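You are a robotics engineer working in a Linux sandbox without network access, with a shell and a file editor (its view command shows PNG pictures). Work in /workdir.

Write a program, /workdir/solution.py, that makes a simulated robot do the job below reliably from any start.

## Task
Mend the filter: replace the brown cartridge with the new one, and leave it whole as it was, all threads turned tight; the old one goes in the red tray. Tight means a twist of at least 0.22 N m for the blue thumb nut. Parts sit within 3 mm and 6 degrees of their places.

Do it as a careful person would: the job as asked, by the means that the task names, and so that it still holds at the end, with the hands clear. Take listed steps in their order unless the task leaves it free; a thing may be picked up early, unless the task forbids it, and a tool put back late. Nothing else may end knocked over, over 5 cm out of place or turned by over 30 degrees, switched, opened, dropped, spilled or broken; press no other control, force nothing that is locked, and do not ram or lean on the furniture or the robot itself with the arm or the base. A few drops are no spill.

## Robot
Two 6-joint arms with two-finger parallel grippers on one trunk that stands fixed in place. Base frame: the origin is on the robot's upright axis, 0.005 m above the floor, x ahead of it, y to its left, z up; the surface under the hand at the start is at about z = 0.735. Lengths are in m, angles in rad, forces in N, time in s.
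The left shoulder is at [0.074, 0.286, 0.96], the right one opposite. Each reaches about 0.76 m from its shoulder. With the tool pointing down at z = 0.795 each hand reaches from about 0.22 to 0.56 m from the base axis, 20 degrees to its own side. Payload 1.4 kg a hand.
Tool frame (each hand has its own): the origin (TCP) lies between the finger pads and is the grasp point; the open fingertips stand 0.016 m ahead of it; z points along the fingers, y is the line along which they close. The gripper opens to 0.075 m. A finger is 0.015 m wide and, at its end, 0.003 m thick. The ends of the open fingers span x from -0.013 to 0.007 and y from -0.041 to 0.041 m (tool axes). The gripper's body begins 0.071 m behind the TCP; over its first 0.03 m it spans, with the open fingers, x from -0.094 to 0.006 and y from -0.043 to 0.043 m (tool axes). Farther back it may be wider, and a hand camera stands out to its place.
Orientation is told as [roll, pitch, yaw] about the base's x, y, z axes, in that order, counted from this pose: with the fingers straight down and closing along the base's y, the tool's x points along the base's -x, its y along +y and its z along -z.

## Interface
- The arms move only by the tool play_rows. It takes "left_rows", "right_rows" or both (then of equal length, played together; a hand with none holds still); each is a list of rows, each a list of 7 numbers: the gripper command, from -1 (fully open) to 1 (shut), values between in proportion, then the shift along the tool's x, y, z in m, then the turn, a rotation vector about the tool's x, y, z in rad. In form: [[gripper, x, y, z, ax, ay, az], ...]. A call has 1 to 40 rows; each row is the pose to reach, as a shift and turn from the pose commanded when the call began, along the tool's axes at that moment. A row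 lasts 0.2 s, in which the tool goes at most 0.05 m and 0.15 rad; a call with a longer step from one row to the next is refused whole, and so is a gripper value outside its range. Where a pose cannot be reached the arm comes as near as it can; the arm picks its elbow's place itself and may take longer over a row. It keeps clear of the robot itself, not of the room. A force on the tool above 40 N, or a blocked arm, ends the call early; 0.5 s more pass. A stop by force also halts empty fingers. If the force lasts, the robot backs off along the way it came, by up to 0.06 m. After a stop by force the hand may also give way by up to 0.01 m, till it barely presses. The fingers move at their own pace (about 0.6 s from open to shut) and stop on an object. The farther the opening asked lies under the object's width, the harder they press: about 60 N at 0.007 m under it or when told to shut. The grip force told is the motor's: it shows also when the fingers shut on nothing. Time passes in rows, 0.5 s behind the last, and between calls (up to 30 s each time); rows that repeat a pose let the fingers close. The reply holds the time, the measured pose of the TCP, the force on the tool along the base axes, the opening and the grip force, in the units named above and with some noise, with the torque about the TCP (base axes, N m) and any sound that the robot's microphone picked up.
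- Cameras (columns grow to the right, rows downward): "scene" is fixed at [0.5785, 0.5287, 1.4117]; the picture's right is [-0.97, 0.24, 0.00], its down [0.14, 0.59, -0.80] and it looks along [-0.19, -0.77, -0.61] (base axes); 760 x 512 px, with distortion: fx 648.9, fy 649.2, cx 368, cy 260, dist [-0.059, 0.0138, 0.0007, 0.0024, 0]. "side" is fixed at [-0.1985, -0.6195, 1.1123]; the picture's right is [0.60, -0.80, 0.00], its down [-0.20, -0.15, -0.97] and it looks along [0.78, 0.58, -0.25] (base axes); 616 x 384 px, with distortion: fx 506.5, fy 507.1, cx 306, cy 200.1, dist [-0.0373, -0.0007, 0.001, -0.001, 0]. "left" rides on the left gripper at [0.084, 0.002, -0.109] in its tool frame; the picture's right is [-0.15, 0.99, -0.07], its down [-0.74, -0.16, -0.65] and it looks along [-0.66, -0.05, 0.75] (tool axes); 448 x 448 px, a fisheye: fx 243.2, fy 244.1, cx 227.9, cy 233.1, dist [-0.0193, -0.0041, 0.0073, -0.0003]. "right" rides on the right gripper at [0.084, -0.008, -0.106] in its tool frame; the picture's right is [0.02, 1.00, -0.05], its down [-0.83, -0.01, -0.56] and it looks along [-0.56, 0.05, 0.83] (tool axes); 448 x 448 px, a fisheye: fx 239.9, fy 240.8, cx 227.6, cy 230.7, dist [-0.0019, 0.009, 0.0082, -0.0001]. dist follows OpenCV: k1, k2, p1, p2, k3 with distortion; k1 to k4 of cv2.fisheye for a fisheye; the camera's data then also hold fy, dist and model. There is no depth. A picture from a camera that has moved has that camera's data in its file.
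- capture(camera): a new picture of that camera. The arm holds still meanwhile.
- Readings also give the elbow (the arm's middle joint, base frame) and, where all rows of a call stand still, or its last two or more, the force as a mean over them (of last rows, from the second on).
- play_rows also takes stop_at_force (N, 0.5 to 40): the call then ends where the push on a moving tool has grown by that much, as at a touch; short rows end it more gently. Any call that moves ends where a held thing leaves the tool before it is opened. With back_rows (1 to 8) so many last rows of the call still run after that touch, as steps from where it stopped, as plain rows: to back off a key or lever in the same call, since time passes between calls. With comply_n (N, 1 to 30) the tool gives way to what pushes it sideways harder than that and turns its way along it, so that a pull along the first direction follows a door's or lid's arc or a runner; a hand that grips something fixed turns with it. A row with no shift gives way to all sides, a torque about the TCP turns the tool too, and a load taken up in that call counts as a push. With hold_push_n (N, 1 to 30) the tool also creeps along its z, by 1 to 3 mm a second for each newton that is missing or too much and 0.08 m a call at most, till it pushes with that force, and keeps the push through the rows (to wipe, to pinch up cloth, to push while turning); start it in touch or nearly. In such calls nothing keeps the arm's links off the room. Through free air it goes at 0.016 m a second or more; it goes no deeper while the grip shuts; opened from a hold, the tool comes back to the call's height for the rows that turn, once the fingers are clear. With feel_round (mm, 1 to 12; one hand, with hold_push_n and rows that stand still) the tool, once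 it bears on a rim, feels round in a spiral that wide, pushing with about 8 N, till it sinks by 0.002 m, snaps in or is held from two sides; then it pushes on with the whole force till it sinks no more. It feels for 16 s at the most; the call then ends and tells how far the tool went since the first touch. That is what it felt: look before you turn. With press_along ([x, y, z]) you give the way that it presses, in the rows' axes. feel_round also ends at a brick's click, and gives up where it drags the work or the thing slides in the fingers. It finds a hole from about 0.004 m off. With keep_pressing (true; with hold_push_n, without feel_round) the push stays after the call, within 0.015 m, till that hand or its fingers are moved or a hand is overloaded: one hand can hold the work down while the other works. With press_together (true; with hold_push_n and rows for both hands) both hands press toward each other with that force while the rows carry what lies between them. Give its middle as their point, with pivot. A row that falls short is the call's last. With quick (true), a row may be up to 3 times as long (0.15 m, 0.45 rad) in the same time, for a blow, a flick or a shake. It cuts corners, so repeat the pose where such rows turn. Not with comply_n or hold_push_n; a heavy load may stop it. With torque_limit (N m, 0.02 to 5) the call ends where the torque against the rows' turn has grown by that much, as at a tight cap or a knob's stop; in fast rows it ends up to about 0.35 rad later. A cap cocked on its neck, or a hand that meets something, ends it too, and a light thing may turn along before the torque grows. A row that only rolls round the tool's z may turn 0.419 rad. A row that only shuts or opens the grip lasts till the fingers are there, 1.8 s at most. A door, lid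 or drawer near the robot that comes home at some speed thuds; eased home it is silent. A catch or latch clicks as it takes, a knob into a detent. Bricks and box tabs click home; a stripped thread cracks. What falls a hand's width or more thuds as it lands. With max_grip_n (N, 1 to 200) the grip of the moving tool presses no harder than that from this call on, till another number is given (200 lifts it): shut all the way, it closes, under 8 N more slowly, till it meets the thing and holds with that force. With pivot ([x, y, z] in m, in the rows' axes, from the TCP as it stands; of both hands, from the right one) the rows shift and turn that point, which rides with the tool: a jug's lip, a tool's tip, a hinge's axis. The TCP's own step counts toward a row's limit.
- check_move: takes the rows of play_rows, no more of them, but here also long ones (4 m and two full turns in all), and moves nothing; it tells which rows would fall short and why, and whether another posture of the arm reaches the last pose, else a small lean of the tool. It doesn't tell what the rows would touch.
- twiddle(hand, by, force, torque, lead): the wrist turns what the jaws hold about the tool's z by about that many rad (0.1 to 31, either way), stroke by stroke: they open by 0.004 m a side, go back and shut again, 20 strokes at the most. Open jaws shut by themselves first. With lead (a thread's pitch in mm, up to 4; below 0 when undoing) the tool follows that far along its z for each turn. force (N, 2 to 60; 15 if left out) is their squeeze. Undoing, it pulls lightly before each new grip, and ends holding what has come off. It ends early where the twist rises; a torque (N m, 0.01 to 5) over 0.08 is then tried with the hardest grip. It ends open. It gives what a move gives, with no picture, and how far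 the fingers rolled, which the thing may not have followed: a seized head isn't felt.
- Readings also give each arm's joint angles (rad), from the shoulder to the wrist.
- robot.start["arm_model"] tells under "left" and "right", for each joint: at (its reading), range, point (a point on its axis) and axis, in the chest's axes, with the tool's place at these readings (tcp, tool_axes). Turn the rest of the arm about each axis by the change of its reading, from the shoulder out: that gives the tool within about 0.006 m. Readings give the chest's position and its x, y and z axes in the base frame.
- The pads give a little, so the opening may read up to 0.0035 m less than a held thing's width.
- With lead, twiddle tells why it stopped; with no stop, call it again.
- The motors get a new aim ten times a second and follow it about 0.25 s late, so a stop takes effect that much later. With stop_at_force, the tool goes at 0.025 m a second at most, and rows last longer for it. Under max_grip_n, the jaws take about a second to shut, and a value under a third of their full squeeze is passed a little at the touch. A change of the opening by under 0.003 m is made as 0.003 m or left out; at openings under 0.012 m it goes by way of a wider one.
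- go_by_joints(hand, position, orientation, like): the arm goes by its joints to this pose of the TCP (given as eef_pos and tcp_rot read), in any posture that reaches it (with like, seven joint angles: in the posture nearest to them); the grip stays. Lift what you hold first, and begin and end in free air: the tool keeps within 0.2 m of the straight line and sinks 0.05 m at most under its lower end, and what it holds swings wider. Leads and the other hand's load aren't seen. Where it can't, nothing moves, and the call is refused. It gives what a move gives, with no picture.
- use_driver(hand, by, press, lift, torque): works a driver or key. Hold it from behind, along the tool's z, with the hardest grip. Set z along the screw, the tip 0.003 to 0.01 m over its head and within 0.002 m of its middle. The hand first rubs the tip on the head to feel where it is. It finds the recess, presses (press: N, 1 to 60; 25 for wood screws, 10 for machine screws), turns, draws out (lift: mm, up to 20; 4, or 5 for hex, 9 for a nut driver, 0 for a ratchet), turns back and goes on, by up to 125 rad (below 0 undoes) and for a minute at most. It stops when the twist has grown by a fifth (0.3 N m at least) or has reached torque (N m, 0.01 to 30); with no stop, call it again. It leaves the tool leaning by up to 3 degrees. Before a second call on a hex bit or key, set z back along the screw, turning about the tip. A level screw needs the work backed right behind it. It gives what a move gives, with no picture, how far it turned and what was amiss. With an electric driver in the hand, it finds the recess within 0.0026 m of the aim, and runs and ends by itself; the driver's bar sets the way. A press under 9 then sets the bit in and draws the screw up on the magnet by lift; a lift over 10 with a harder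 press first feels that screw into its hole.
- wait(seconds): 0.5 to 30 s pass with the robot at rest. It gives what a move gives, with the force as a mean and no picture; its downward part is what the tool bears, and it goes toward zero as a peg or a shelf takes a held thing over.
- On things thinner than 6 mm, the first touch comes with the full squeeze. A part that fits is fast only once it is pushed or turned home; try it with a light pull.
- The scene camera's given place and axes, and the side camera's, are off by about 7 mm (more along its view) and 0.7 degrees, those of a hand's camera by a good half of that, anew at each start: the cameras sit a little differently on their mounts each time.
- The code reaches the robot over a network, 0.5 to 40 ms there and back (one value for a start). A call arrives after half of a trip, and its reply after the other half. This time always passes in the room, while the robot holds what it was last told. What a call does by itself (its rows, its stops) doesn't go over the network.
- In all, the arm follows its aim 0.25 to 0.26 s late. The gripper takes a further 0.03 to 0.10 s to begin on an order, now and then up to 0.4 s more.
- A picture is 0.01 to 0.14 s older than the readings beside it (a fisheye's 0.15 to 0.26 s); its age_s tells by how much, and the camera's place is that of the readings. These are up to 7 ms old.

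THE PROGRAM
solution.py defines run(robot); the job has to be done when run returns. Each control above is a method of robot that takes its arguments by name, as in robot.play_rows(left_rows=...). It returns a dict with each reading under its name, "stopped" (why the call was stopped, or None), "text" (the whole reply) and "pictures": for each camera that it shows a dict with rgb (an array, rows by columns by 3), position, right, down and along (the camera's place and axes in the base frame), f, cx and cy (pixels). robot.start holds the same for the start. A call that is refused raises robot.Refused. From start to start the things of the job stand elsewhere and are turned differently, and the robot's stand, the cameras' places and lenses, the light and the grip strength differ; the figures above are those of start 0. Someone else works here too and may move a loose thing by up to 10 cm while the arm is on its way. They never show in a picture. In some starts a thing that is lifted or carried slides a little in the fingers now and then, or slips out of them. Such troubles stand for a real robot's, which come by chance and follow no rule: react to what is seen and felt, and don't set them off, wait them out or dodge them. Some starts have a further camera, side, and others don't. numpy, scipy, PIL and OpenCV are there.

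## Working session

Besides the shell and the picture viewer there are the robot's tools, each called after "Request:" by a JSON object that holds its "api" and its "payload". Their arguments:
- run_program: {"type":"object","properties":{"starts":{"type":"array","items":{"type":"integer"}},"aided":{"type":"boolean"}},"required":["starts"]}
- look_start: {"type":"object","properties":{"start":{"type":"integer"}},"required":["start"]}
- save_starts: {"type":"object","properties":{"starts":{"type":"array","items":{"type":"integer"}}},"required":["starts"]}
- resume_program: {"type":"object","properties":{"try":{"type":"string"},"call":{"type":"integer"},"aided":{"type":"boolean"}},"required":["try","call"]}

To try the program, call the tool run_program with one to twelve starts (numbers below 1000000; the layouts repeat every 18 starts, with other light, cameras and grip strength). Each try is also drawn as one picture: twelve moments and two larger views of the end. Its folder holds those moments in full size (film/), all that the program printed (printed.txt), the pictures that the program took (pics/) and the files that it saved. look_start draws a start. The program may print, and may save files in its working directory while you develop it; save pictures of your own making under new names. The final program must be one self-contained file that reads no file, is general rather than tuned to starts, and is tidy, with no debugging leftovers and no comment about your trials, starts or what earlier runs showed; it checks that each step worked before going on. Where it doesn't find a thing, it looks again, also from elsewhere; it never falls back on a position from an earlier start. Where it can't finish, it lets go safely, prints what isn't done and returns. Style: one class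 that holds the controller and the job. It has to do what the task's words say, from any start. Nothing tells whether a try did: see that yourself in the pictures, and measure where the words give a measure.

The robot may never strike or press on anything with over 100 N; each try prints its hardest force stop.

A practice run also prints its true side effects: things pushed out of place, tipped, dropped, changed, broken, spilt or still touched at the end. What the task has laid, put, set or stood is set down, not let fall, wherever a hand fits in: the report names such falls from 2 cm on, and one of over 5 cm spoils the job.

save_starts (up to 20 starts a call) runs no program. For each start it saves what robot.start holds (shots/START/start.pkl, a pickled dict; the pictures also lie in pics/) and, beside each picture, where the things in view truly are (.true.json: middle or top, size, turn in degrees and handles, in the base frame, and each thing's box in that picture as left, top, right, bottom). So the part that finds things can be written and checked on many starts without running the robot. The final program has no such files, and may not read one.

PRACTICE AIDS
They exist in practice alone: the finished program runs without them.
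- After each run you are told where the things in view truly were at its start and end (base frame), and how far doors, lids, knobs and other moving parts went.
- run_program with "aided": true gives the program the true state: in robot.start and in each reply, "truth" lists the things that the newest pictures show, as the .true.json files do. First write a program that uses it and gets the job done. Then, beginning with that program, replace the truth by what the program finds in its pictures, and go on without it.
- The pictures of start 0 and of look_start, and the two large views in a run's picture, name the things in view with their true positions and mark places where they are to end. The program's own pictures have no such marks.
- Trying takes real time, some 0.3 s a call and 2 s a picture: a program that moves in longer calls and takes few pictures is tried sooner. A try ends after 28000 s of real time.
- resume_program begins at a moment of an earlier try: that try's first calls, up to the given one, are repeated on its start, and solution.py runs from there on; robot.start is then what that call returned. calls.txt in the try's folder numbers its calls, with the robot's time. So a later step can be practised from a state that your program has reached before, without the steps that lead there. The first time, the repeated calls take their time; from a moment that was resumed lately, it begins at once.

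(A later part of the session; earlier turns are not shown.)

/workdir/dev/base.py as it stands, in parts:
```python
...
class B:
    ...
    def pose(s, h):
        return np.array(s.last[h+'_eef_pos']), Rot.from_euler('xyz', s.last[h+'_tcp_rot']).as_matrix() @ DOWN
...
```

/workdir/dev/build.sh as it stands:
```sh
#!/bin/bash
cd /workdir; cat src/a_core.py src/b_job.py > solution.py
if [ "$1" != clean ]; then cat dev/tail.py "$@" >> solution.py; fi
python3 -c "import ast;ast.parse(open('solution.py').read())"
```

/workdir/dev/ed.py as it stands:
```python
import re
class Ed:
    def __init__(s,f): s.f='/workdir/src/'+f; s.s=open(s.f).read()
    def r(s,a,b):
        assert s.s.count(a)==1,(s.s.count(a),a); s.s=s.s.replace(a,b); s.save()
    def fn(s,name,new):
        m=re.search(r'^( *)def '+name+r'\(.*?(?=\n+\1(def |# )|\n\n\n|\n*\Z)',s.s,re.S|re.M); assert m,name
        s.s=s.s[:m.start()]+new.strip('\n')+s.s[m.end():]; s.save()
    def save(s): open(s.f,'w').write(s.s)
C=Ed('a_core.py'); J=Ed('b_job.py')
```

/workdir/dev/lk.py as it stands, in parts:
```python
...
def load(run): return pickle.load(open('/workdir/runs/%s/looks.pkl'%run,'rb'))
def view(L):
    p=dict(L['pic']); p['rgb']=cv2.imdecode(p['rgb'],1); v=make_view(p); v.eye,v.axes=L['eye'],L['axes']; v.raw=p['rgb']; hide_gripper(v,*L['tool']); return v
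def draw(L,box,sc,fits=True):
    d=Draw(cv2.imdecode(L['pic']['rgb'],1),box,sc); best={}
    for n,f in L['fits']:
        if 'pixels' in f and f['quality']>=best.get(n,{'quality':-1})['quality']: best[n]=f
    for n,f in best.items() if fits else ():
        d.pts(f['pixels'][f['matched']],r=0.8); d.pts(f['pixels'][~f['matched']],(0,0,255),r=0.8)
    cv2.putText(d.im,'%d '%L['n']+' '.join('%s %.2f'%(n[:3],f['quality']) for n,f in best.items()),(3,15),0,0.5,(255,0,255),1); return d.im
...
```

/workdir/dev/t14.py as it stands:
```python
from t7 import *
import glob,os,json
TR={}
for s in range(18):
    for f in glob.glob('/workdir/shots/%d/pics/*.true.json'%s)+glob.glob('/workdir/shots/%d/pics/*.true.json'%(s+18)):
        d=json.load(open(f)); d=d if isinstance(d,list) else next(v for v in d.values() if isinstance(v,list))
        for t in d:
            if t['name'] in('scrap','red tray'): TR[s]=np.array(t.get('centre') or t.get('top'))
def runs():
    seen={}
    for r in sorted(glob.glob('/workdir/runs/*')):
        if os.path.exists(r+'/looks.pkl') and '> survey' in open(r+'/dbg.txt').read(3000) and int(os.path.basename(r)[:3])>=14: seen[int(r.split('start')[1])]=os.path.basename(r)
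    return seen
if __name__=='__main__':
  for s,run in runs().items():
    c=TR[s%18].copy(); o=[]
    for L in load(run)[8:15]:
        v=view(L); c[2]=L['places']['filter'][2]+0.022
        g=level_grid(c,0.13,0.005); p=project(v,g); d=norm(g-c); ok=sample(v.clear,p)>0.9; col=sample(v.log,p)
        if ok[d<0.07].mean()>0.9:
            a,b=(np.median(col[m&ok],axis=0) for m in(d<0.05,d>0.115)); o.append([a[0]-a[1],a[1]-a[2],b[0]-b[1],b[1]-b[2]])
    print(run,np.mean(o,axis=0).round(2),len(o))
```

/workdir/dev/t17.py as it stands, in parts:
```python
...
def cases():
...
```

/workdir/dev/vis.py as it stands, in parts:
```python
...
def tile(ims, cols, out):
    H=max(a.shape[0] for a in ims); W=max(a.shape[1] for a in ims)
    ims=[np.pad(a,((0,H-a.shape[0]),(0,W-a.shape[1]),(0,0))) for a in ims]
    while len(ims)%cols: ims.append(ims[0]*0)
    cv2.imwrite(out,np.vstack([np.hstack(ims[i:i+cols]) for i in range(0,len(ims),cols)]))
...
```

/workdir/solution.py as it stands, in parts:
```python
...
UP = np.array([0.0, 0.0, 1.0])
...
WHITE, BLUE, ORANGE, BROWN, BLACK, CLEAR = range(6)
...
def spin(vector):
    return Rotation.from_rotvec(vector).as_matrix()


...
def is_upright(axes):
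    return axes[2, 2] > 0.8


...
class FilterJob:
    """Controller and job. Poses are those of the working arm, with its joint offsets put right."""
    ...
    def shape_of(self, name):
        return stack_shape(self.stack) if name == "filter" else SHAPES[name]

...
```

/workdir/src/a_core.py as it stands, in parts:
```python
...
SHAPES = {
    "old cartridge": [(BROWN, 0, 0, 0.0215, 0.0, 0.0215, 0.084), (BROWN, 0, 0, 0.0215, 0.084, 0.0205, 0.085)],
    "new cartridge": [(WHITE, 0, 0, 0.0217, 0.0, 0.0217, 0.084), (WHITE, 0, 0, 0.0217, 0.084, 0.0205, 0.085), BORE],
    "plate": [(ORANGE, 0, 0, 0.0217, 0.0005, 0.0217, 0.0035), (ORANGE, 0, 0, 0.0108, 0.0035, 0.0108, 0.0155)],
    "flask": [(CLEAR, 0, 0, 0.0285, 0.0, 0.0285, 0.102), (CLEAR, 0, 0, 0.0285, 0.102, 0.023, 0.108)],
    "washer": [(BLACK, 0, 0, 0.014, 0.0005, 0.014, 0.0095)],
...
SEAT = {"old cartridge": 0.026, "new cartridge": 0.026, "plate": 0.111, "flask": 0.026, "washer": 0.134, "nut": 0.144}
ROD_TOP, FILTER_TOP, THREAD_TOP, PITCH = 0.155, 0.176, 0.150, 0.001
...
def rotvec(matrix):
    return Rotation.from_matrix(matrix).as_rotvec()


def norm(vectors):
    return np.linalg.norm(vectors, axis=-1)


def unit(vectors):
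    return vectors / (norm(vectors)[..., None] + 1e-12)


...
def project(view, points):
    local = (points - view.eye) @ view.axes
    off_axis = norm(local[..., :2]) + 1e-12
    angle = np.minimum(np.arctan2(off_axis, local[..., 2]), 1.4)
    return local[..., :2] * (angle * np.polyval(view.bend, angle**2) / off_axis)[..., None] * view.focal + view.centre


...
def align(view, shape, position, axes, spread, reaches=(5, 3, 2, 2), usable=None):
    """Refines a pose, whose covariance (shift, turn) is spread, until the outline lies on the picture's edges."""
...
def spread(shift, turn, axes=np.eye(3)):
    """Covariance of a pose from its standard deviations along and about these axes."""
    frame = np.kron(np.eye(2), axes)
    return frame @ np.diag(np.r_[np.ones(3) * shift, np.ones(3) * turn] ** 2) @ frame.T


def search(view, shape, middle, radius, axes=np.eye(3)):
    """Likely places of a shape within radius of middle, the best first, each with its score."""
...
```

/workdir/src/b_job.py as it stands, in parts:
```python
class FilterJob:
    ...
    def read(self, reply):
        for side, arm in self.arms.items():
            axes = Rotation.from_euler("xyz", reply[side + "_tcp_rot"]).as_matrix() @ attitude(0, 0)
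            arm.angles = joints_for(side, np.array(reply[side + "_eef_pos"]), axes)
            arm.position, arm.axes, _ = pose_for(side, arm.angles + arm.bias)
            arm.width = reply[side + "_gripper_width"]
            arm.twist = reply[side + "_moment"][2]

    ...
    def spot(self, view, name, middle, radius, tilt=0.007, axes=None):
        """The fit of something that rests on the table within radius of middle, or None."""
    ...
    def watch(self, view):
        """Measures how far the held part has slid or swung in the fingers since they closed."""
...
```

```bash
cd /workdir/dev && python3 t17.py; cat t7.py; grep -h "watch new cart" ../runs/02[25]*/dbg.txt | awk '{print int($10)}' | sort -n | uniq -c | tr '\n' ';'
```

```text
  0 err   5.5  -0.5  -5.5 | fit-parked   3.2   1.6  -6.3 | parked-filter z 2.2 q 0.61 near 0.3 slid   0.8  -0.6
  1 err   0.8  -0.5  -0.7 | fit-parked   1.4  -0.6   0.9 | parked-filter z 1.3 q 0.76 near 0.6 slid   0.4   0.6
 14 err   1.2   0.8  -4.3 | fit-parked  61.2 -21.8   0.0 | parked-filter z 2.3 q 0.86 near 0.9 slid  -0.2   5.9
  2 err   1.0  -0.4  -0.8 | fit-parked   1.4   0.4   0.0 | parked-filter z -0.7 q 0.77 near 0.4 slid   1.4  -0.7
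  5 err   0.6  -0.4   0.9 | fit-parked  -1.6  -2.2   0.1 | parked-filter z 3.9 q 0.76 near 0.7 slid   0.7  -0.5
 10 err   0.9  -0.3  -0.1 | fit-parked   2.7   0.8   0.2 | parked-filter z -0.4 q 0.71 near 0.3 slid   1.4  -0.6
  3 err   0.2   0.5  -4.1 | fit-parked -33.4 -46.1   2.2 | parked-filter z 0.1 q 0.76 near 0.7 slid  -0.6   6.9
  4 err   0.4  -0.5  -1.2 | fit-parked   1.6   0.1  -0.1 | parked-filter z -0.3 q 0.80 near 0.7 slid   1.3  -0.0
  7 err   4.7   0.3   4.3 | fit-parked   6.0   1.2  -6.2 | parked-filter z -0.2 q 0.56 near 0.2 slid   0.8  -0.7
  8 err   1.3   0.9  -0.7 | fit-parked   2.1  -0.9  -0.7 | parked-filter z -1.3 q 0.79 near 0.3 slid   1.7  -0.9
  9 err   1.3   1.2  -0.1 | fit-parked   1.0  -1.1   0.5 | parked-filter z -1.4 q 0.81 near 0.7 slid   2.2  -1.0
 11 err  -0.1   0.2   1.6 | fit-parked  -4.1  -0.9   6.1 | parked-filter z -4.1 q 0.88 near 1.0 slid  -0.7   7.1
 12 err   0.9   0.1  -4.6 | fit-parked  -1.0  -0.1 -16.0 | parked-filter z 15.8 q 0.71 near 0.6 slid   0.2   4.2
 13 err   0.9  -0.7  -0.5 | fit-parked   1.6   0.5  -0.5 | parked-filter z 3.4 q 0.81 near 0.7 slid   1.1   0.1
 15 err   0.1  -0.1  -0.9 | fit-parked   0.6   0.2  -0.1 | parked-filter z -0.5 q 0.91 near 0.9 slid   0.8  -0.3
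 16 err   0.6  -0.2  -0.3 | fit-parked -34.2 -69.9   0.6 | parked-filter z 0.6 q 0.81 near 0.7 slid   1.1  -0.3
 18 err  -0.3   0.0   5.9 | fit-parked   3.0  -1.3  -5.7 | parked-filter z 1.3 q 0.81 near 0.8 slid   5.1   6.3
 19 err   2.0   0.2  -1.1 | fit-parked   2.5  -1.7  -0.0 | parked-filter z -2.1 q 0.76 near 0.2 slid   1.8  -0.6
 20 err  -0.1  -0.2  -0.6 | fit-parked   0.7  -1.0   1.0 | parked-filter z -1.6 q 0.86 near 0.7 slid   1.3  -0.4
 21 err   1.1   0.5   0.5 | fit-parked   0.9   0.0   0.3 | parked-filter z 1.0 q 0.86 near 0.9 slid   1.5  -0.8
 22 err   2.6   0.2   4.3 | fit-parked   3.3  -0.2  -1.5 | parked-filter z -0.1 q 0.67 near 0.3 slid   1.7   2.6
 23 err   0.6   0.3   0.5 | fit-parked  -2.0  -0.5   0.5 | parked-filter z 2.8 q 0.90 near 1.0 slid   1.5  -1.9
 28 err   1.1   0.3  -1.2 | fit-parked   1.9   1.0   0.2 | parked-filter z -0.7 q 0.64 near 0.0 slid   1.3   0.9
 32 err   0.5   0.1  -4.0 | fit-parked  -0.9   2.2   0.9 | parked-filter z 1.5 q 0.85 near 1.0 slid  -0.3   5.9
 33 err   0.4   0.5  -0.4 | fit-parked  -0.9   1.5  -0.2 | parked-filter z 0.5 q 0.78 near 0.7 slid   0.5   0.5
 34 err   0.4  -0.4   0.1 | fit-parked 124.0 -225.2   2.2 | parked-filter z 0.0 q 0.75 near 0.5 slid   1.2  -0.6
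 35 err  -0.2   1.7   5.3 | fit-parked   2.0  -0.9  -0.3 | parked-filter z -0.9 q 0.91 near 0.9 slid  -0.4   4.8
100 err   1.8  -0.6  -1.6 | fit-parked   2.4   0.4  -0.2 | parked-filter z -0.2 q 0.71 near 0.2 slid   1.8   0.1
101 err   0.0   0.0   4.9 | fit-parked  -4.3  -2.3   6.1 | parked-filter z -3.8 q 0.79 near 0.8 slid  -0.4   6.9
103 err  -0.4   0.6   0.4 | fit-parked  -2.1  -0.6   0.3 | parked-filter z -1.0 q 0.76 near 0.6 slid   0.9  -0.2
104 err   0.6   0.1  -4.1 | fit-parked  -2.0   1.1  -0.4 | parked-filter z 0.4 q 0.78 near 0.9 slid  -0.1   5.7
105 err   0.9  -0.0  -0.4 | fit-parked   2.3   0.3  -0.2 | parked-filter z 0.8 q 0.61 near 0.1 slid   1.8   0.0
106 err   2.1  -0.2  -2.6 | fit-parked   2.6   0.0  -1.0 | parked-filter z -0.4 q 0.69 near 0.2 slid   1.1   0.4
107 err  -0.7   0.4  -0.5 | fit-parked   0.6  -1.4   0.2 | parked-filter z -0.6 q 0.95 near 0.9 slid   1.2  -1.0
108 err   5.5   0.2  -0.8 | fit-parked   0.7   3.8  -6.0 | parked-filter z 1.7 q 0.65 near 0.6 slid   1.4  -0.7
109 err   1.1   0.2  -1.3 | fit-parked   1.5  -0.5  -0.8 | parked-filter z -2.3 q 0.59 near 0.0 slid   1.8  -0.7
110 err   1.9   0.3  -2.0 | fit-parked   3.3  -0.6  -0.8 | parked-filter z -1.9 q 0.73 near 0.2 slid   1.6  -1.0
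111 err   0.3  -0.5   0.6 | fit-parked   0.3   0.5   0.8 | parked-filter z 0.8 q 0.80 near 0.8 slid   0.6   0.1
from lk import *
import os
def allruns():
    R={}
    for r in sorted(os.listdir('/workdir/runs')):
        p='/workdir/runs/%s/dbg.txt'%r
        if r>='013' and os.path.exists(p) and open(p).readline().startswith('0 0 > run') and os.path.exists(p.replace('dbg.txt','looks.pkl')): R[int(r.split('start')[1])]=r
    return [R[k] for k in sorted(R)]
if __name__=='__main__':
  for run in allruns():
    T=[];B=[];W=[]
    for L in load(run)[8:13]:
        t=L['truth'].get('tray') or L['truth'].get('scrap')
        if not t: continue
        v=view(L); c=np.array(t['centre']); f=L['places']['filter']
        for out,g in((T,level_grid(c,0.035,0.01)),(B,np.array([[c+0.14*heading(a) for a in np.arange(0,6.3,0.1)]])),(W,np.array([[f+0.026*UP+0.048*heading(a) for a in np.arange(0,6.3,0.1)]]))):
            col=sample(v.log,project(v,g)).reshape(-1,3); cl=sample(v.clear,project(v,g)).ravel()>0.9; out+=list(col[cl])
    print(run,*[(-np.diff(np.median(x,axis=0))).round(2) for x in(T,B,W)])
      1 -48;      1 0;      4 3;      9 4;      1 7;      8 8;     11 9;      3 14;      3 19;      5 23;      5 24;      3 29;      1 32;      1 33;      6 34;      3 38;      3 39;      1 40;      3 43;      1 45;      3 49;      1 55;
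```

```bash
cd /workdir/dev && ./build.sh && cat > t19.py <<'E'
from t17 import *
import pickle
out=[]
for s,run,A,B,first,err in cases():
    f=max([f for k,f in B['fits'] if k=='flask'],key=lambda f:f['quality']); v=view(B)
    los=unit(f['position']-v.eye); doubt=spread([0.01,0.01,0.003+0.007/4],[0.007,0.007,0.001]); sol={}
    for d in np.arange(-0.012,0.0121,0.003):
        g=align(v,SHAPES['flask'],f['position']+d*los,np.eye(3),doubt,(2,2,2))
        k=int(round((g.position-f['position'])@los*1000/2)*2); 
        if g.quality>sol.get(k,(0,))[0]: sol[k]=(g.quality,)
    print('%3d'%s,'%5.1f'%norm(err[:2]),' '.join('%d:%.2f'%(k,sol[k][0]) for k in sorted(sol) if sol[k][0]>0.35))
E
python3 t19.py
```

```text
  0   5.5 -10:0.73 -6:0.60 0:0.64 6:0.44 12:0.38
  1   0.9 -12:0.54 -8:0.58 -6:0.56 0:0.78 10:0.53
 14   1.4 -4:0.66 0:0.85 8:0.82
  2   1.1 -14:0.51 -8:0.45 -6:0.47 -2:0.64 0:0.78 8:0.71
  5   0.8 -12:0.36 -4:0.42 0:0.76 2:0.59 8:0.76
 10   0.9 -14:0.50 -8:0.51 0:0.70 8:0.65 10:0.67
  3   0.6 -12:0.42 -8:0.54 0:0.76 4:0.71 8:0.65
  4   0.7 -14:0.51 -6:0.53 -4:0.56 0:0.81 6:0.57
  7   4.7 -16:0.42 -10:0.61 -6:0.40 0:0.58 6:0.36
  8   1.6 -10:0.36 -6:0.45 0:0.79 6:0.75
  9   1.8 -12:0.54 -6:0.52 -2:0.71 0:0.83 6:0.65
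 11   0.2 -8:0.48 -4:0.68 0:0.88 4:0.67 8:0.65 10:0.60
 12   0.9 -8:0.44 -6:0.51 -2:0.62 0:0.65 6:0.61
 13   1.1 -12:0.42 -6:0.58 -2:0.77 0:0.84 6:0.75
 15   0.1 -10:0.48 -6:0.57 -2:0.71 0:0.92 4:0.70
 16   0.6 -10:0.47 -4:0.59 0:0.88 6:0.67
 18   0.3 -8:0.76 -6:0.72 0:0.76 8:0.45 14:0.42
 19   2.0 -14:0.35 -8:0.44 0:0.74 6:0.50 8:0.48
 20   0.2 -8:0.59 -6:0.57 -2:0.73 0:0.89 4:0.56
 21   1.2 -14:0.35 -4:0.65 0:0.86 8:0.59 10:0.60
 22   2.6 -8:0.40 0:0.67 6:0.54 8:0.58
 23   0.6 -10:0.42 -8:0.49 -4:0.61 0:0.90 2:0.68 6:0.81 8:0.82
 28   1.1 -16:0.36 -10:0.43 -8:0.40 0:0.64 10:0.62
 32   0.5 -8:0.36 -4:0.62 0:0.85 2:0.71 8:0.85
 33   0.6 -12:0.48 -6:0.55 -4:0.57 0:0.79 6:0.58
 34   0.6 -12:0.56 -6:0.58 -4:0.57 0:0.80 2:0.77 8:0.59 10:0.64
 35   1.7 -4:0.76 0:0.90 4:0.68
100   1.9 -14:0.46 -12:0.47 -8:0.48 0:0.68 8:0.61
101   0.0 -12:0.51 -8:0.55 -4:0.55 0:0.78 2:0.55 8:0.61 10:0.58
103   0.8 -10:0.61 -8:0.65 -6:0.58 0:0.75 10:0.76
104   0.6 -10:0.41 -4:0.53 0:0.73 2:0.58 6:0.59 8:0.58
105   0.9 -14:0.45 -10:0.49 -8:0.42 -6:0.50 0:0.60 8:0.62 10:0.59
106   2.2 -8:0.42 0:0.72 8:0.58
107   0.8 -4:0.68 0:0.94 4:0.69
108   5.5 -14:0.43 -10:0.50 -6:0.46 0:0.61 2:0.43 8:0.38 16:0.43
109   1.1 -8:0.38 0:0.59 6:0.53 8:0.53
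110   1.9 -10:0.48 -6:0.58 0:0.74 6:0.64 8:0.62
111   0.6 -6:0.55 0:0.83 2:0.77 8:0.74
```

```bash
cd /workdir/dev && cat > t20.py <<'E'
from t14 import *
import re
for s,run in runs().items():
    txt=open('/workdir/runs/%s/dbg.txt'%run).read().split('\n'); name=None; o={}
    for l in txt:
        m=re.search(r'> shift (.*?) \.',l)
        if m: name=m[1]
        m=re.search(r'over_rod ([\d.]+) err \[(.*?)\] foot \[(.*?)\]',l)
        if m and name and abs(float(m[1])-(THREAD_TOP if name=='nut' else SEAT[name]))<1e-4: o.setdefault(name,[]).append('%.0f'%(float(m[3].split()[2])-1000*float(m[1])))
    print('%3d'%s,' | '.join(k[:3]+' '+','.join(v) for k,v in o.items()))
E
python3 t20.py
```

```text
  0 new 11,10,14,1 | pla -0 | fla 20,20,-6 | was 0 | nut 3,3,2
  1 new 2 | pla 0 | fla -1 | was 0 | nut -0
 14 new 17,2 | pla -0 | fla -4 | was 0 | nut 3,-2
  2 new 4 | pla 1 | fla -1 | was 1 | nut 2,-1
  5 new 17,13,1 | pla 29,0 | fla 1 | was 1 | nut 4,4,2
 10 new 3 | pla 1 | fla -0 | was 1 | nut 2
  3 new 0 | pla 6 | fla -4 | was 1 | nut 5,-0
  4 new 3 | pla 0 | fla -1 | was 1 | nut 5,3,-1
  6 
  7 new 2 | pla -0 | fla 21,18,4 | was 1 | nut -2
  8 new 1 | pla 1 | fla -1 | was 1 | nut 1
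  9 new 1 | pla -0 | fla -0 | was 0 | nut -3
 11 new 1 | pla 0 | fla 2 | was 1 | nut -0
 12 new 1 | pla -1 | fla -5 | was -0 | nut 1
 13 new 2 | pla -1 | fla -0 | was -0 | nut 1,2
 15 new 2 | pla -1 | fla -1 | was 0 | nut 1
 16 new 10,5 | pla 1 | fla -0 | was 1 | nut -1
 17 new 0 | pla -0
 18 new 0 | pla 44,30,4 | fla -4,9,9,9,1,25,6 | was 8,1 | nut -0
 19 new 2 | pla 0 | fla -1 | was -1 | nut 3,-2
 20 new 3 | pla 0 | fla -1 | was 1 | nut 4,4,3,5,3,3,2,4,4,-2
 21 new 1 | pla 0 | fla 0 | was 0 | nut 2,-3
 22 new 2 | pla 11,-0 | fla 6,4 | was 1 | nut 2
 23 new 2 | pla 0 | fla 19,17,13,0 | was 17,1 | nut -2
 24 new 2 | pla 0 | fla -0 | was 1
 25 
 26 new 1 | pla 0 | fla -1 | was 1 | nut 0
 27 
 28 new 3 | pla -0 | fla -1 | was 1 | nut -0
 29 
 30 
 31 new 2 | pla -0 | fla 0 | was 0 | nut 3,4,-1
 32 new 1 | pla -0 | fla -4 | was 1
 33 new 1 | pla 0 | fla -0 | was 0 | nut 1
 34 new 3 | pla -0 | fla 0 | was 1 | nut 4,3,3,2,2
 35 new 2 | pla 8,0 | fla 20,10,10,10,10,10,26,26,26,6,9,7,7,7,5 | was 0 | nut 2,0
 36 new 0 | pla 39,1 | fla 1 | was 21,2 | nut 4,2,-2
100 new 2 | pla 0 | fla -2 | was 0 | nut -2
101 new 1 | pla 0 | fla 5 | was 0 | nut -2
102 
103 new 2 | pla 46,1 | fla 0 | was 12,0 | nut 0
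104 new 10,2 | pla -0 | fla -4 | was 35,34,38,29,26,28,16,8,5 | nut 2
105 new 2 | pla 1 | fla -0 | was 0 | nut -3
106 new 2 | pla -0 | fla -3 | was -0 | nut 1,3,2,-3,-0,-2,2
107 new 0 | pla 23,17,10,-0 | fla -0 | was -0 | nut -2
108 new 0 | pla -0 | fla 21,21,21,21,21,21,21,21,21,21,21,21,21,21,21,21,21,21,21,18,-1 | was -0 | nut -1
109 new 2 | pla 0 | fla -1 | was 0 | nut 2
110 new 2 | pla 49,45,45,-1 | fla -2 | was -1 | nut 2,-1
111 new 1 | pla 43,43,43,43,46,43,45,46,50,43,43,43,43,47,43,43,43,43,56,44,24,14,0 | fla 1 | was -1 | nut 1
```

```bash
cd /workdir && rm -rf src_v025 && cp -r src src_v025 && PYTHONPATH=dev python3 - <<'E'
from ed import *
C.r("height=0.0125, width=0.021","height=0.014, width=0.021")
C.r("height=0.0065, width=0.027","height=0.008, width=0.027")
J.fn('refine','''
    def refine(self, view, name, position, axes, doubt, reaches=(5, 3, 2, 2)):
        """Fits the filter or a part that is near this pose. The flask's double edges are told apart by the table's height."""
        def usable(points, materials):
            return (materials == WHITE) | ((points[:, 2] > position[2] + 0.045) & (materials != BLUE))

        shape = self.shape_of(name)
        if name == "flask" and is_upright(axes):
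            ray, table = (position - view.eye) / (position - view.eye)[2], self.places["filter"][2]
            fits = [align(view, shape, position + (table + rise - position[2]) * ray, axes, doubt, (2, 2, 2))
                    for rise in np.linspace(-0.004, 0.004, 5)]
            return max(fits, key=lambda fit: fit.quality - 4000 * (fit.position[2] - table - 0.002) ** 2)
        fits = [align(view, shape, position, axes @ spin(turn * UP), doubt, reaches, usable if name == "filter" else None)
                for turn in np.radians([0, 15, 30, 45] if name == "nut" else [0])]
        return max(fits, key=lambda fit: fit.quality)
''')
E
dev/build.sh; cd dev; cat lk.py | head -30; cat > t21.py <<'E'
from t17 import *
class Fake(FilterJob):
    def __init__(s): s.fallen={}; s.stack={}
import solution
for s,run,A,B,first,err in cases():
    Ls=[L for L in load(run) if 'flask' in L['places'] and L['n']<=B['n'] and any(k=='flask' for k,f in L['fits']) and not L['held']]
    job=Fake(); o=[]
    for L in Ls:
        f=max([f for k,f in L['fits'] if k=='flask'],key=lambda f:f['quality']); v=view(L); job.places=L['places']
        sp=FilterJob.spot; sp=getattr(sp,'__wrapped__',sp)
        g=sp(job,v,'flask',np.r_[f['position'][:2],L['places']['flask'][2]],0.02)
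        o.append('None' if g is None else '%.0f/%.0f(%.2f)'%((g.position-f['position'])@unit(f['position']-v.eye)*1000,1000*(g.position-L['places']['filter'])[2],g.merit))
    print('%3d %4.1f'%(s,norm(err[:2])),*o)
E
python3 t21.py
```

```text
# lk.py run cols scale crop|- n1 n2 ... (or a:b)
import sys,pickle; sys.path[:0]=['/workdir/dev','/workdir/src']
from vis import Draw,tile
from a_core import *
def load(run): return pickle.load(open('/workdir/runs/%s/looks.pkl'%run,'rb'))
def view(L):
    p=dict(L['pic']); p['rgb']=cv2.imdecode(p['rgb'],1); v=make_view(p); v.eye,v.axes=L['eye'],L['axes']; v.raw=p['rgb']; hide_gripper(v,*L['tool']); return v
def draw(L,box,sc,fits=True):
    d=Draw(cv2.imdecode(L['pic']['rgb'],1),box,sc); best={}
    for n,f in L['fits']:
        if 'pixels' in f and f['quality']>=best.get(n,{'quality':-1})['quality']: best[n]=f
    for n,f in best.items() if fits else ():
        d.pts(f['pixels'][f['matched']],r=0.8); d.pts(f['pixels'][~f['matched']],(0,0,255),r=0.8)
    cv2.putText(d.im,'%d '%L['n']+' '.join('%s %.2f'%(n[:3],f['quality']) for n,f in best.items()),(3,15),0,0.5,(255,0,255),1); return d.im
if __name__=='__main__':
    Ls=load(sys.argv[1]); box=(0,0,448,448) if sys.argv[4]=='-' else tuple(map(int,sys.argv[4].split(',')))
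    sel=[]
    for a in sys.argv[5:]:
        raw=a.endswith('r'); a=a.rstrip('r')
        lo,hi=(map(int,a.split(':')) if ':' in a else (int(a),int(a))); sel+=[(L,not raw) for L in Ls if lo<=L['n']<=hi]
    tile([draw(L,box,float(sys.argv[3]),f) for L,f in sel],int(sys.argv[2]),'/workdir/pics/o.png')Traceback (most recent call last):
  File "/workdir/dev/t21.py", line 2, in <module>
    class Fake(FilterJob):
               ^^^^^^^^^
NameError: name 'FilterJob' is not defined
```

```bash
cd /workdir/dev; cat > fj.py <<'E'
import types
M=types.ModuleType('M'); exec(open('/workdir/src/a_core.py').read()+open('/workdir/src/b_job.py').read(),M.__dict__)
class Fake(M.FilterJob):
    def __init__(s): s.fallen={}; s.stack={}
E
cat > t21.py <<'E'
from t17 import *
from fj import Fake
for s,run,A,B,first,err in cases():
    Ls=[L for L in load(run) if 'flask' in L['places'] and L['n']<=B['n'] and any(k=='flask' for k,f in L['fits']) and not L['held']]
    job=Fake(); o=[]
    for L in Ls:
        f=max([f for k,f in L['fits'] if k=='flask'],key=lambda f:f['quality']); v=view(L); job.places=L['places']
        g=job.spot(v,'flask',np.r_[f['position'][:2],L['places']['flask'][2]],0.02)
        o.append('None' if g is None else '%.0f/%.0f(%.1f)'%((g.position-f['position'])@unit(f['position']-v.eye)*1000,1000*(g.position-L['places']['filter'])[2],g.merit))
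    print('%3d %4.1f'%(s,norm(err[:2])),*o)
E
python3 t21.py
```

```text
  0  5.5 0/-0(1.4) -0/1(1.2) 0/2(1.3) -7/3(1.3) -0/-2(1.2) -10/5(1.2) -9/5(1.2)
  1  0.9 -6/6(1.3) 0/-1(1.5) -2/2(1.3) -1/2(1.4) 0/3(1.5) 0/3(1.5) 0/4(1.5)
 14  1.4 0/0(1.9) 0/3(1.1) -0/-7(1.8) -1/1(1.6) 0/4(1.7) -0/4(1.8) 7/-0(1.7) 8/-0(1.8) 0/5(1.7)
  2  1.1 -0/-3(1.4) -0/-2(1.4) 0/-1(1.4) -0/-0(1.5) 0/-0(1.5) -0/1(1.6) 0/1(1.5)
  5  0.8 -0/3(1.4) 1/2(1.3) -0/4(1.3) 0/5(1.4) 8/-0(1.3) 8/-0(1.4) 8/0(1.3)
 10  0.9 0/-3(1.3) -2/-2(1.2) -0/-1(1.4) -0/0(1.5) -0/1(1.4) 0/1(1.4) 0/1(1.4)
  3  0.6 0/-3(1.4) 0/3(1.5) 0/0(1.5) -0/1(1.6) -0/2(1.6) 0/5(1.5) 4/2(1.4) 4/2(1.5)
  4  0.7 -0/-1(1.4) -0/-1(1.5) -0/0(1.5) -0/1(1.6) -0/1(1.5)
  7  4.7 0/-2(1.2) -0/-4(1.1) -0/-1(1.2) -10/0(1.2) -10/1(1.0) -10/2(0.9) -10/2(1.0)
  8  1.6 -1/-3(1.4) -0/-5(1.4) -0/-2(1.4) 0/-2(1.5) -0/-1(1.4) 0/-0(1.5) -0/-1(1.5)
  9  1.8 -0/-2(1.8) 0/-3(1.7) -0/-1(1.7) -0/0(1.7) -0/-0(1.6) 0/0(1.7) -0/0(1.7)
 11  0.2 -0/-0(1.8) 0/2(1.8) 0/4(1.7) -0/5(1.8) -0/5(1.7) 0/5(1.7) -0/5(1.7)
 12  0.9 None -0/-0(1.3) -0/-1(1.5) -4/3(1.4) 3/0(1.4) 2/1(1.6) 0/1(1.6)
 13  1.1 -0/-0(1.7) -0/1(1.6) -0/3(1.7) -0/4(1.7) 0/5(1.7) 6/-0(1.6) 0/5(1.7)
 15  0.1 0/-2(1.8) -0/-1(1.8) 0/0(1.8) -0/0(1.9) -0/1(1.9) 0/1(1.9) 0/2(1.9)
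 16  0.6 0/-1(1.7) -2/2(1.7) -0/-0(1.6) 0/1(1.7) 0/2(1.8) 0/3(1.7)
 18  0.3 0/-0(1.5) 0/-0(1.3) -0/2(1.5) -0/3(1.5) 0/4(1.5) 0/5(1.5) -7/4(1.5)
 19  2.0 -0/-4(1.3) -1/-3(1.3) -2/-4(1.2) -0/-2(1.2) -0/-0(1.4) -0/-1(1.4) -0/-1(1.4)
 20  0.2 -0/-2(1.8) 0/-1(1.7) -0/-0(1.7) -0/-1(1.8) -0/0(1.8) 0/1(1.8) 0/1(1.8)
 21  1.2 0/-0(1.5) -0/-1(1.4) -0/1(1.5) 0/2(1.4) 0/3(1.5) 0/3(1.5) -0/3(1.5)
 22  2.6 -5/-1(1.0) -10/3(0.9) -0/-5(1.0) 0/-0(1.1) -3/-7(1.3) -9/3(1.0) -0/-2(1.2) 0/-0(1.2) -0/1(1.2) -0/1(1.3) -0/1(1.2)
 23  0.6 0/1(1.8) 0/2(1.9) -0/3(1.8) -0/5(1.8) 7/-1(1.8) 7/-0(1.8) 7/-0(1.8)
 28  1.1 0/-4(1.1) -11/3(0.9) -3/-5(1.3) None -5/-6(1.4) None -5/-6(1.4) None -7/-6(1.4) -1/-3(1.4) -4/-4(1.3) -3/-2(1.4) -4/-3(1.1) -0/-1(1.2) -0/-1(1.3) -0/1(1.1) -0/1(1.2) 0/1(1.2)
 32  0.5 -0/-1(1.7) 0/1(1.6) 0/3(1.6) 0/4(1.6) -0/5(1.6) -0/5(1.6) 7/-1(1.6)
 33  0.6 -0/-2(1.6) -2/-2(1.5) -4/-1(1.5) -0/-1(1.6) -10/2(1.6) 0/1(1.4) 0/2(1.6)
 34  0.6 -3/2(1.5) 0/2(1.8) -0/2(1.5) 0/2(1.6) -0/4(1.6) -0/4(1.7) 0/4(1.7) -0/4(1.7)
 35  1.7 0/-3(1.7) -0/-3(1.6) -0/-0(1.5) -0/-0(1.8) 0/0(1.7) -0/1(1.7) -0/1(1.7)
100  1.9 -0/-2(1.1) -9/-1(1.0) -7/-3(1.2) 0/-0(1.1) -8/1(1.2) -0/1(1.2) -0/1(1.3)
101  0.0 0/-1(1.7) -0/2(1.7) 0/3(1.7) 0/4(1.7) -0/5(1.7) 0/5(1.7) -0/5(1.6)
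103  0.8 0/-3(1.6) -0/-1(1.6) -0/-1(1.7) -0/1(1.7) -0/1(1.6) -5/1(1.6) -0/2(1.5)
104  0.6 0/-3(1.6) -0/-1(1.4) 0/-0(1.6) 0/3(1.4) -0/3(1.4) 0/2(1.4) -0/3(1.4)
105  0.9 -0/-2(1.3) -0/-2(1.1) -0/0(1.2) 0/1(1.3) -9/2(1.2) 0/2(1.2) -0/2(1.2)
106  2.2 -2/-3(1.0) -10/2(0.9) -0/-3(1.1) -0/-0(1.2)
107  0.8 -0/-3(1.7) 0/-1(1.6) 0/-1(1.7) -0/-0(1.8) 0/1(1.8) -0/1(1.9) 0/1(1.8)
108  5.5 -9/1(1.1) -8/-0(1.1) -10/3(1.0) -10/4(1.0) -9/4(1.1) -9/4(1.1) -9/4(1.1) None None None 42/-11(1.2) None None None None None None None None None None 44/-7(1.1) 52/-7(1.2) 32/-4(1.2) -1/-6(1.4) -2/-5(1.5) -8/-1(1.3) -7/-2(1.1) -4/-2(1.0) -10/3(1.2) -10/2(1.1) -11/3(1.1) -8/2(1.0)
109  1.1 None -2/-3(1.0) -0/-4(1.0) 0/-1(1.1)
110  1.9 -0/-4(1.2) -10/1(1.1) -12/3(1.1) -0/-4(1.2) 0/-2(1.2) 0/-1(1.4) -0/-2(1.4)
111  0.6 -0/-1(1.7) -0/1(1.6) -0/1(1.8) -0/3(1.7) 0/3(1.6) -0/4(1.7) 0/4(1.6)
```

```bash
cd /workdir && PYTHONPATH=dev python3 - <<'E'
from ed import *
J.r("np.linspace(-0.004, 0.004, 5)","np.linspace(-0.004, 0.006, 6)")
J.r("4000 * (fit.position[2] - table - 0.002) ** 2","5000 * max(table + 0.0015 - fit.position[2], 0) ** 2")
E
cd dev; python3 t21.py | awk '{printf "%s %s :", $1,$2; for(i=NF-3;i<=NF;i++) printf " %s",$i; print ""}'
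```

```text
0 5.5 : -7/3(1.3) -0/-2(1.2) -10/5(1.2) -9/5(1.2)
1 0.9 : -1/2(1.4) 0/3(1.5) 0/3(1.5) 0/4(1.5)
14 1.4 : -0/4(1.8) 1/5(1.7) 0/6(1.8) -0/5(1.7)
2 1.1 : -0/-0(1.5) 0/-0(1.5) -0/1(1.6) 0/1(1.5)
5 0.8 : 0/5(1.4) -0/6(1.4) 0/6(1.4) -0/6(1.3)
10 0.9 : -0/0(1.5) -0/1(1.4) 0/1(1.4) 0/1(1.4)
3 0.6 : -0/2(1.6) 0/5(1.5) 0/5(1.4) 0/5(1.6)
4 0.7 : -0/-1(1.5) -0/0(1.5) -0/1(1.6) -0/1(1.5)
7 4.7 : -10/0(1.2) -10/1(1.0) -10/2(0.9) -10/2(1.0)
8 1.6 : 0/-2(1.5) -0/-1(1.4) 0/-0(1.5) -0/-1(1.5)
9 1.8 : -0/0(1.7) -0/-0(1.6) 0/0(1.7) -0/0(1.7)
11 0.2 : -0/5(1.8) -0/5(1.7) 0/5(1.7) -0/5(1.7)
12 0.9 : -4/3(1.4) 3/0(1.4) -0/3(1.6) 0/1(1.6)
13 1.1 : -0/4(1.7) 0/5(1.7) 0/5(1.7) 0/5(1.7)
15 0.1 : -0/0(1.9) -0/1(1.9) 0/1(1.9) 0/2(1.9)
16 0.6 : -0/-0(1.6) 0/1(1.7) 0/2(1.8) 0/3(1.7)
18 0.3 : -1/4(1.5) 0/4(1.5) 0/5(1.5) -7/4(1.5)
19 2.0 : -0/-2(1.2) -0/-0(1.4) -0/-1(1.4) -0/-1(1.4)
20 0.2 : -0/-1(1.8) -0/0(1.8) 0/1(1.8) 0/1(1.8)
21 1.2 : 0/2(1.4) 0/3(1.5) 0/3(1.5) -0/3(1.5)
22 2.6 : 0/-0(1.2) -0/1(1.2) -0/1(1.3) -0/1(1.2)
23 0.6 : -0/5(1.8) -0/5(1.8) 0/5(1.9) 0/6(1.9)
28 1.1 : -0/-1(1.3) -0/1(1.1) -0/1(1.2) 0/1(1.2)
32 0.5 : 0/4(1.6) 0/5(1.6) -0/5(1.6) 0/5(1.6)
33 0.6 : -0/-1(1.6) -10/2(1.6) 0/1(1.4) 0/2(1.6)
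34 0.6 : -0/4(1.6) -0/4(1.7) 0/4(1.7) -0/4(1.7)
35 1.7 : -0/-0(1.8) 0/0(1.7) -0/1(1.7) -0/1(1.7)
100 1.9 : 0/-0(1.1) -8/1(1.2) -0/1(1.2) -0/1(1.3)
101 0.0 : 0/4(1.7) -0/5(1.7) 0/5(1.7) -0/5(1.6)
103 0.8 : -0/1(1.7) -0/1(1.6) -5/1(1.6) -0/2(1.5)
104 0.6 : 0/3(1.4) -0/3(1.4) 0/2(1.4) -0/3(1.4)
105 0.9 : 0/1(1.3) -9/2(1.2) 0/2(1.2) -0/2(1.2)
106 2.2 : -2/-3(1.0) -10/2(0.9) -0/-3(1.1) -0/-0(1.2)
107 0.8 : -0/-0(1.8) 0/1(1.8) -0/1(1.9) 0/1(1.8)
108 5.5 : -10/3(1.2) -10/2(1.1) -11/3(1.1) -8/2(1.0)
109 1.1 : None -2/-3(1.0) -0/-4(1.0) 0/-1(1.1)
110 1.9 : -0/-4(1.2) 0/-2(1.2) 0/-1(1.4) -0/-2(1.4)
111 0.6 : -0/3(1.7) 0/3(1.6) -0/4(1.7) 0/4(1.6)
```

```bash
cd /workdir && PYTHONPATH=dev python3 - <<'E'
from ed import *
J.r("""        guesses = [(slide, swing) for slide in (0.0, 0.003, 0.006, 0.009) for swing in (0.0, 0.06, -0.06)]
        best, merit = None, 0.5
        for slide, swing in guesses:
            if merit > 0.85:
                break
            turn = spin(swing * hinge)
            fit = align(view, shape, pads + turn @ (hang - slide * axes[:, 2]), turn @ axes, doubt,
                        (2, 2, 2) if held.name == "flask" else (4, 3, 2, 2))
            if fit.quality - 0.12 * bool(slide or swing) > merit:
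                best, merit = fit, fit.quality - 0.12 * bool(slide or swing)
""","""        guesses = list(product([0.0], (0.0, 0.003, 0.006, 0.009), (0.0, 0.06, -0.06)))
        if held.name != "flask":
            guesses += product((0.005, -0.005, 0.0, 0.01, -0.01), (0.0, 0.004), (0.0, 0.2, -0.2))
        best, merit = None, 0.5
        for across, down, swing in guesses:
            if merit > 0.85:
                break
            turn, slide = spin(swing * hinge), across * np.cross(hinge, axes[:, 2]) - down * axes[:, 2]
            fit = align(view, shape, pads + turn @ (hang + slide), turn @ axes, doubt,
                        (2, 2, 2) if held.name == "flask" else (4, 3, 2, 2))
            fit.merit = fit.quality - 0.12 * bool(across or down or swing)
            if fit.merit > merit:
                best, merit = fit, fit.merit
""")
E
cd dev; cat > t22.py <<'E'
from t14 import *
from fj import Fake,M
from multiprocessing import Pool
def one(run):
    o=[]; done=set()
    for L in load(run):
        h=L['held']
        if not h: continue
        q=max([f['quality'] for k,f in L['fits'] if k==h['name']] or [-1])
        if q<0 or h['name']=='flask': continue
        job=Fake(); job.arm=SimpleNamespace(position=L['tool'][0],axes=L['tool'][1]); job.held=SimpleNamespace(**h)
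        old=max([f for k,f in L['fits'] if k==h['name']],key=lambda f:f['quality']); op=(old['position']-L['tool'][0])@L['tool'][1]
        job.watch(view(L)); d=(job.held.position-h['first'][0])*1000; dd=(job.held.position-op)*1000
        key=(h['name'],tuple(h['first'][0]),tuple((d/2).round()))
        if (norm(dd)>2 or norm(d)>3 and 'cart' not in h['name']) and key not in done:
            done.add(key); o.append('%s %d %s q%.2f slid %s change %.1f swing %.1f'%(run,L['n'],h['name'],q,d.round(1),norm(dd),np.degrees(rotvec(job.held.axes@h['first'][1].T)[1])))
    return o
with Pool() as p:
    for o in p.map(one,list(runs().values())):
        for l in o: print(l)
E
nproc; time python3 t22.py
```

```text
2
014_start0 337 old cartridge q0.27 slid [-0.4 -1.5 -1.1] change 5.0 swing -1.0
014_start0 379 new cartridge q0.66 slid [ 1.6 -0.3  0.6] change 2.5 swing 4.7
014_start0 502 plate q0.97 slid [-3.   0.   1.2] change 0.0 swing 0.1
014_start14 624 nut q0.81 slid [-1.9  0.7  2.6] change 3.1 swing 0.2
014_start14 629 nut q0.83 slid [ 0.9  0.6 -1.3] change 2.6 swing 1.1
016_start2 322 old cartridge q0.41 slid [-0.   0.4 -1.9] change 5.2 swing -1.2
016_start10 260 old cartridge q0.41 slid [-0.8 -0.1  0. ] change 3.7 swing 0.5
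016_start3 316 old cartridge q0.50 slid [-0.9 -0.2  0.3] change 4.5 swing 0.1
016_start3 399 plate q0.97 slid [-3.2 -0.1 -0.2] change 0.0 swing 0.5
016_start4 406 plate q0.93 slid [-1.  -0.1  2.9] change 0.0 swing 0.3
016_start4 555 nut q0.91 slid [ 3.  -0.1 -1.2] change 0.0 swing 4.7
016_start6 313 old cartridge q0.38 slid [-0.7  0.3  0.4] change 4.8 swing -0.5
016_start7 622 nut q0.94 slid [-2.7 -0.5  2.7] change 0.0 swing -3.6
016_start8 154 nut q0.79 slid [-0.6 -0.3  1.4] change 4.1 swing 0.3
016_start8 284 old cartridge q0.27 slid [-0.7  0.3 -0.4] change 5.6 swing -1.3
016_start8 554 nut q0.81 slid [-1.9 -0.4  2.4] change 1.4 swing -0.6
016_start9 653 nut q0.80 slid [-0.9 -0.4  1.7] change 2.8 swing 0.4
017_start11 325 old cartridge q0.40 slid [-0.5  0.2  0.3] change 2.0 swing 0.4
017_start11 604 nut q0.87 slid [-0.4 -0.5  0.3] change 3.8 swing -0.3
017_start12 603 nut q0.74 slid [-1.3 -0.2  1.1] change 2.1 swing 0.4
017_start15 624 nut q0.80 slid [-2.2 -0.4  3.1] change 2.9 swing 0.4
017_start17 293 old cartridge q0.31 slid [ 0.4  0.3 -0.8] change 4.5 swing -0.9
022_start18 392 old cartridge q0.31 slid [-0.8 -1.1 -0.4] change 4.0 swing -1.1
022_start18 431 new cartridge q0.72 slid [ 1.2 -0.7 -1.2] change 2.4 swing 4.6
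022_start18 524 plate q0.94 slid [-4.6  0.1  0.9] change 0.0 swing -0.1
022_start18 912 washer q0.33 slid [-11.   -0.2   1.2] change 11.1 swing -12.3
022_start18 916 washer q0.07 slid [-12.1  -0.1   0.8] change 17.7 swing 1.3
017_start19 298 old cartridge q0.50 slid [ 0.9 -0.2 -1.4] change 3.2 swing 0.7
017_start20 576 nut q0.79 slid [-2.8 -0.9  3.8] change 1.8 swing 0.1
017_start20 594 nut q0.73 slid [-1.5  0.5  0.8] change 2.2 swing -1.0
017_start20 604 nut q0.71 slid [-0.5 -0.2  1. ] change 3.1 swing 0.4
017_start20 630 nut q0.74 slid [-0.7 -0.3  1. ] change 3.2 swing 0.0
017_start20 635 nut q0.76 slid [-1.3  0.3  1. ] change 2.7 swing -0.9
017_start21 315 old cartridge q0.44 slid [-1.1 -0.2  0.6] change 3.8 swing -0.0
017_start23 693 nut q0.82 slid [-3.2  0.1  1.8] change 0.0 swing -3.8
021_start24 433 old cartridge q0.37 slid [ 0.3 -1.1 -0.4] change 5.3 swing -0.4
021_start26 360 old cartridge q0.33 slid [ 0.6  1.  -1.1] change 6.2 swing -0.6
021_start26 665 nut q0.70 slid [-1.4  0.1  3. ] change 0.8 swing -0.8
022_start32 473 old cartridge q0.44 slid [ 0.2 -0.9 -1.9] change 4.6 swing -0.3
022_start33 372 old cartridge q0.27 slid [-0.1 -0.1 -0.3] change 2.9 swing -0.8
022_start33 776 nut q0.77 slid [-0.9 -0.4  1.8] change 2.2 swing 0.1
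022_start34 276 plate q0.85 slid [-1.3  0.3  8.9] change 0.0 swing -0.0
022_start34 280 plate q0.96 slid [-0.   0.1  7.8] change 0.1 swing -1.5
022_start34 351 old cartridge q0.38 slid [11.5  0.7  6.3] change 15.0 swing 0.9
022_start34 900 nut q0.86 slid [-1.2  0.2  1.4] change 2.1 swing -0.4
022_start35 351 old cartridge q0.28 slid [ 0.5 -0.7 -1. ] change 4.8 swing -0.9
022_start35 1014 nut q0.74 slid [-5.3 -0.6  1.4] change 5.8 swing -0.5
022_start35 1018 nut q0.80 slid [-2.5  0.  -3.9] change 0.0 swing -3.6
022_start35 1022 nut q0.52 slid [-8.5 -0.4  5. ] change 11.4 swing -0.2
022_start36 759 washer q1.00 slid [1.9 0.1 6.7] change 0.0 swing 0.2
025_start101 646 nut q0.95 slid [-2.5 -0.1  2.5] change 0.0 swing -2.0
025_start103 358 old cartridge q0.42 slid [ 0.4 -0.2 -1.3] change 5.1 swing -1.2
025_start103 442 plate q1.00 slid [-3.6 -0.2 -0.1] change 0.0 swing -0.0
025_start103 461 plate q1.00 slid [-3.1 -0.2 -1. ] change 0.0 swing 0.3
025_start104 409 old cartridge q0.27 slid [-1.   1.7  0.1] change 5.4 swing -1.0
025_start104 441 new cartridge q0.56 slid [ 1.5 -0.2 -1.9] change 2.3 swing 0.5
025_start105 372 old cartridge q0.32 slid [-0.3  0.1 -0.4] change 3.9 swing -1.1
025_start105 695 nut q0.79 slid [-4.  -0.5  4.5] change 1.4 swing -0.8
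025_start106 588 nut q0.77 slid [-0.6  0.2  6.1] change 2.1 swing -11.4
025_start106 590 nut q0.74 slid [-1.1  0.   6.7] change 2.0 swing -11.5
025_start106 591 nut q0.73 slid [-1.3  0.1  7.1] change 2.0 swing -11.6
025_start106 614 nut q0.81 slid [0.9 0.1 4.3] change 3.8 swing -11.3
025_start106 628 nut q0.74 slid [ 4.7 -0.3  3.7] change 4.3 swing -0.1
025_start106 648 nut q0.83 slid [0.9 0.1 7.5] change 0.0 swing -3.8
025_start106 663 nut q0.70 slid [ 6.3 -0.1  1.6] change 8.7 swing -0.6
025_start107 297 old cartridge q0.32 slid [ 0.1 -1.  -1.1] change 4.0 swing -1.2
025_start107 647 nut q0.84 slid [-2.8 -0.5  3.5] change 1.9 swing 0.2
025_start108 362 old cartridge q0.34 slid [ 0.5 -0.9 -3.2] change 3.2 swing 0.3
025_start109 363 plate q1.00 slid [-4.5 -0.3 -0.6] change 0.0 swing 0.2
025_start109 575 nut q0.88 slid [-3.2 -0.4  3.1] change 1.3 swing -0.4
025_start110 337 old cartridge q0.42 slid [-0.1 -0.6 -0.9] change 4.0 swing -1.4
025_start111 330 old cartridge q0.47 slid [-0.6 -0.2  0.3] change 3.6 swing 0.6
025_start111 420 plate q0.13 slid [-12.   -0.2   2. ] change 12.7 swing -0.2
025_start111 939 nut q0.78 slid [-0.1 -0.3  1.6] change 2.8 swing 0.6
real	2m6.445s
user	3m32.777s
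sys	0m2.215s
```

```bash
cd /workdir/dev; cat > t23.py <<'E'
from t14 import *
from fj import Fake,M
ims=[]
for run,ns in (('022_start35',(1014,1022)),('025_start106',(588,628,663)),('022_start18',(912,916)),('025_start105',(695,))):
    for L in load(run):
        if L['n'] in ns:
            h=L['held']; job=Fake(); job.arm=SimpleNamespace(position=L['tool'][0],axes=L['tool'][1]); job.held=SimpleNamespace(**h); v=view(L)
            job.watch(v); P,A,_=L['tool']
            f=align(v,SHAPES[h['name']],P+A@job.held.position,A@job.held.axes,spread(1e-5,1e-4),(2,))
            L['fits']=[(h['name'],vars(f))]; c=project(v,P[None])[0].astype(int)
            ims.append(draw(L,(c[0]-55,c[1]-55,c[0]+55,c[1]+55),3))
tile(ims,4,'/workdir/pics/o.png')
E
python3 t23.py
```

```text
(no output)
```

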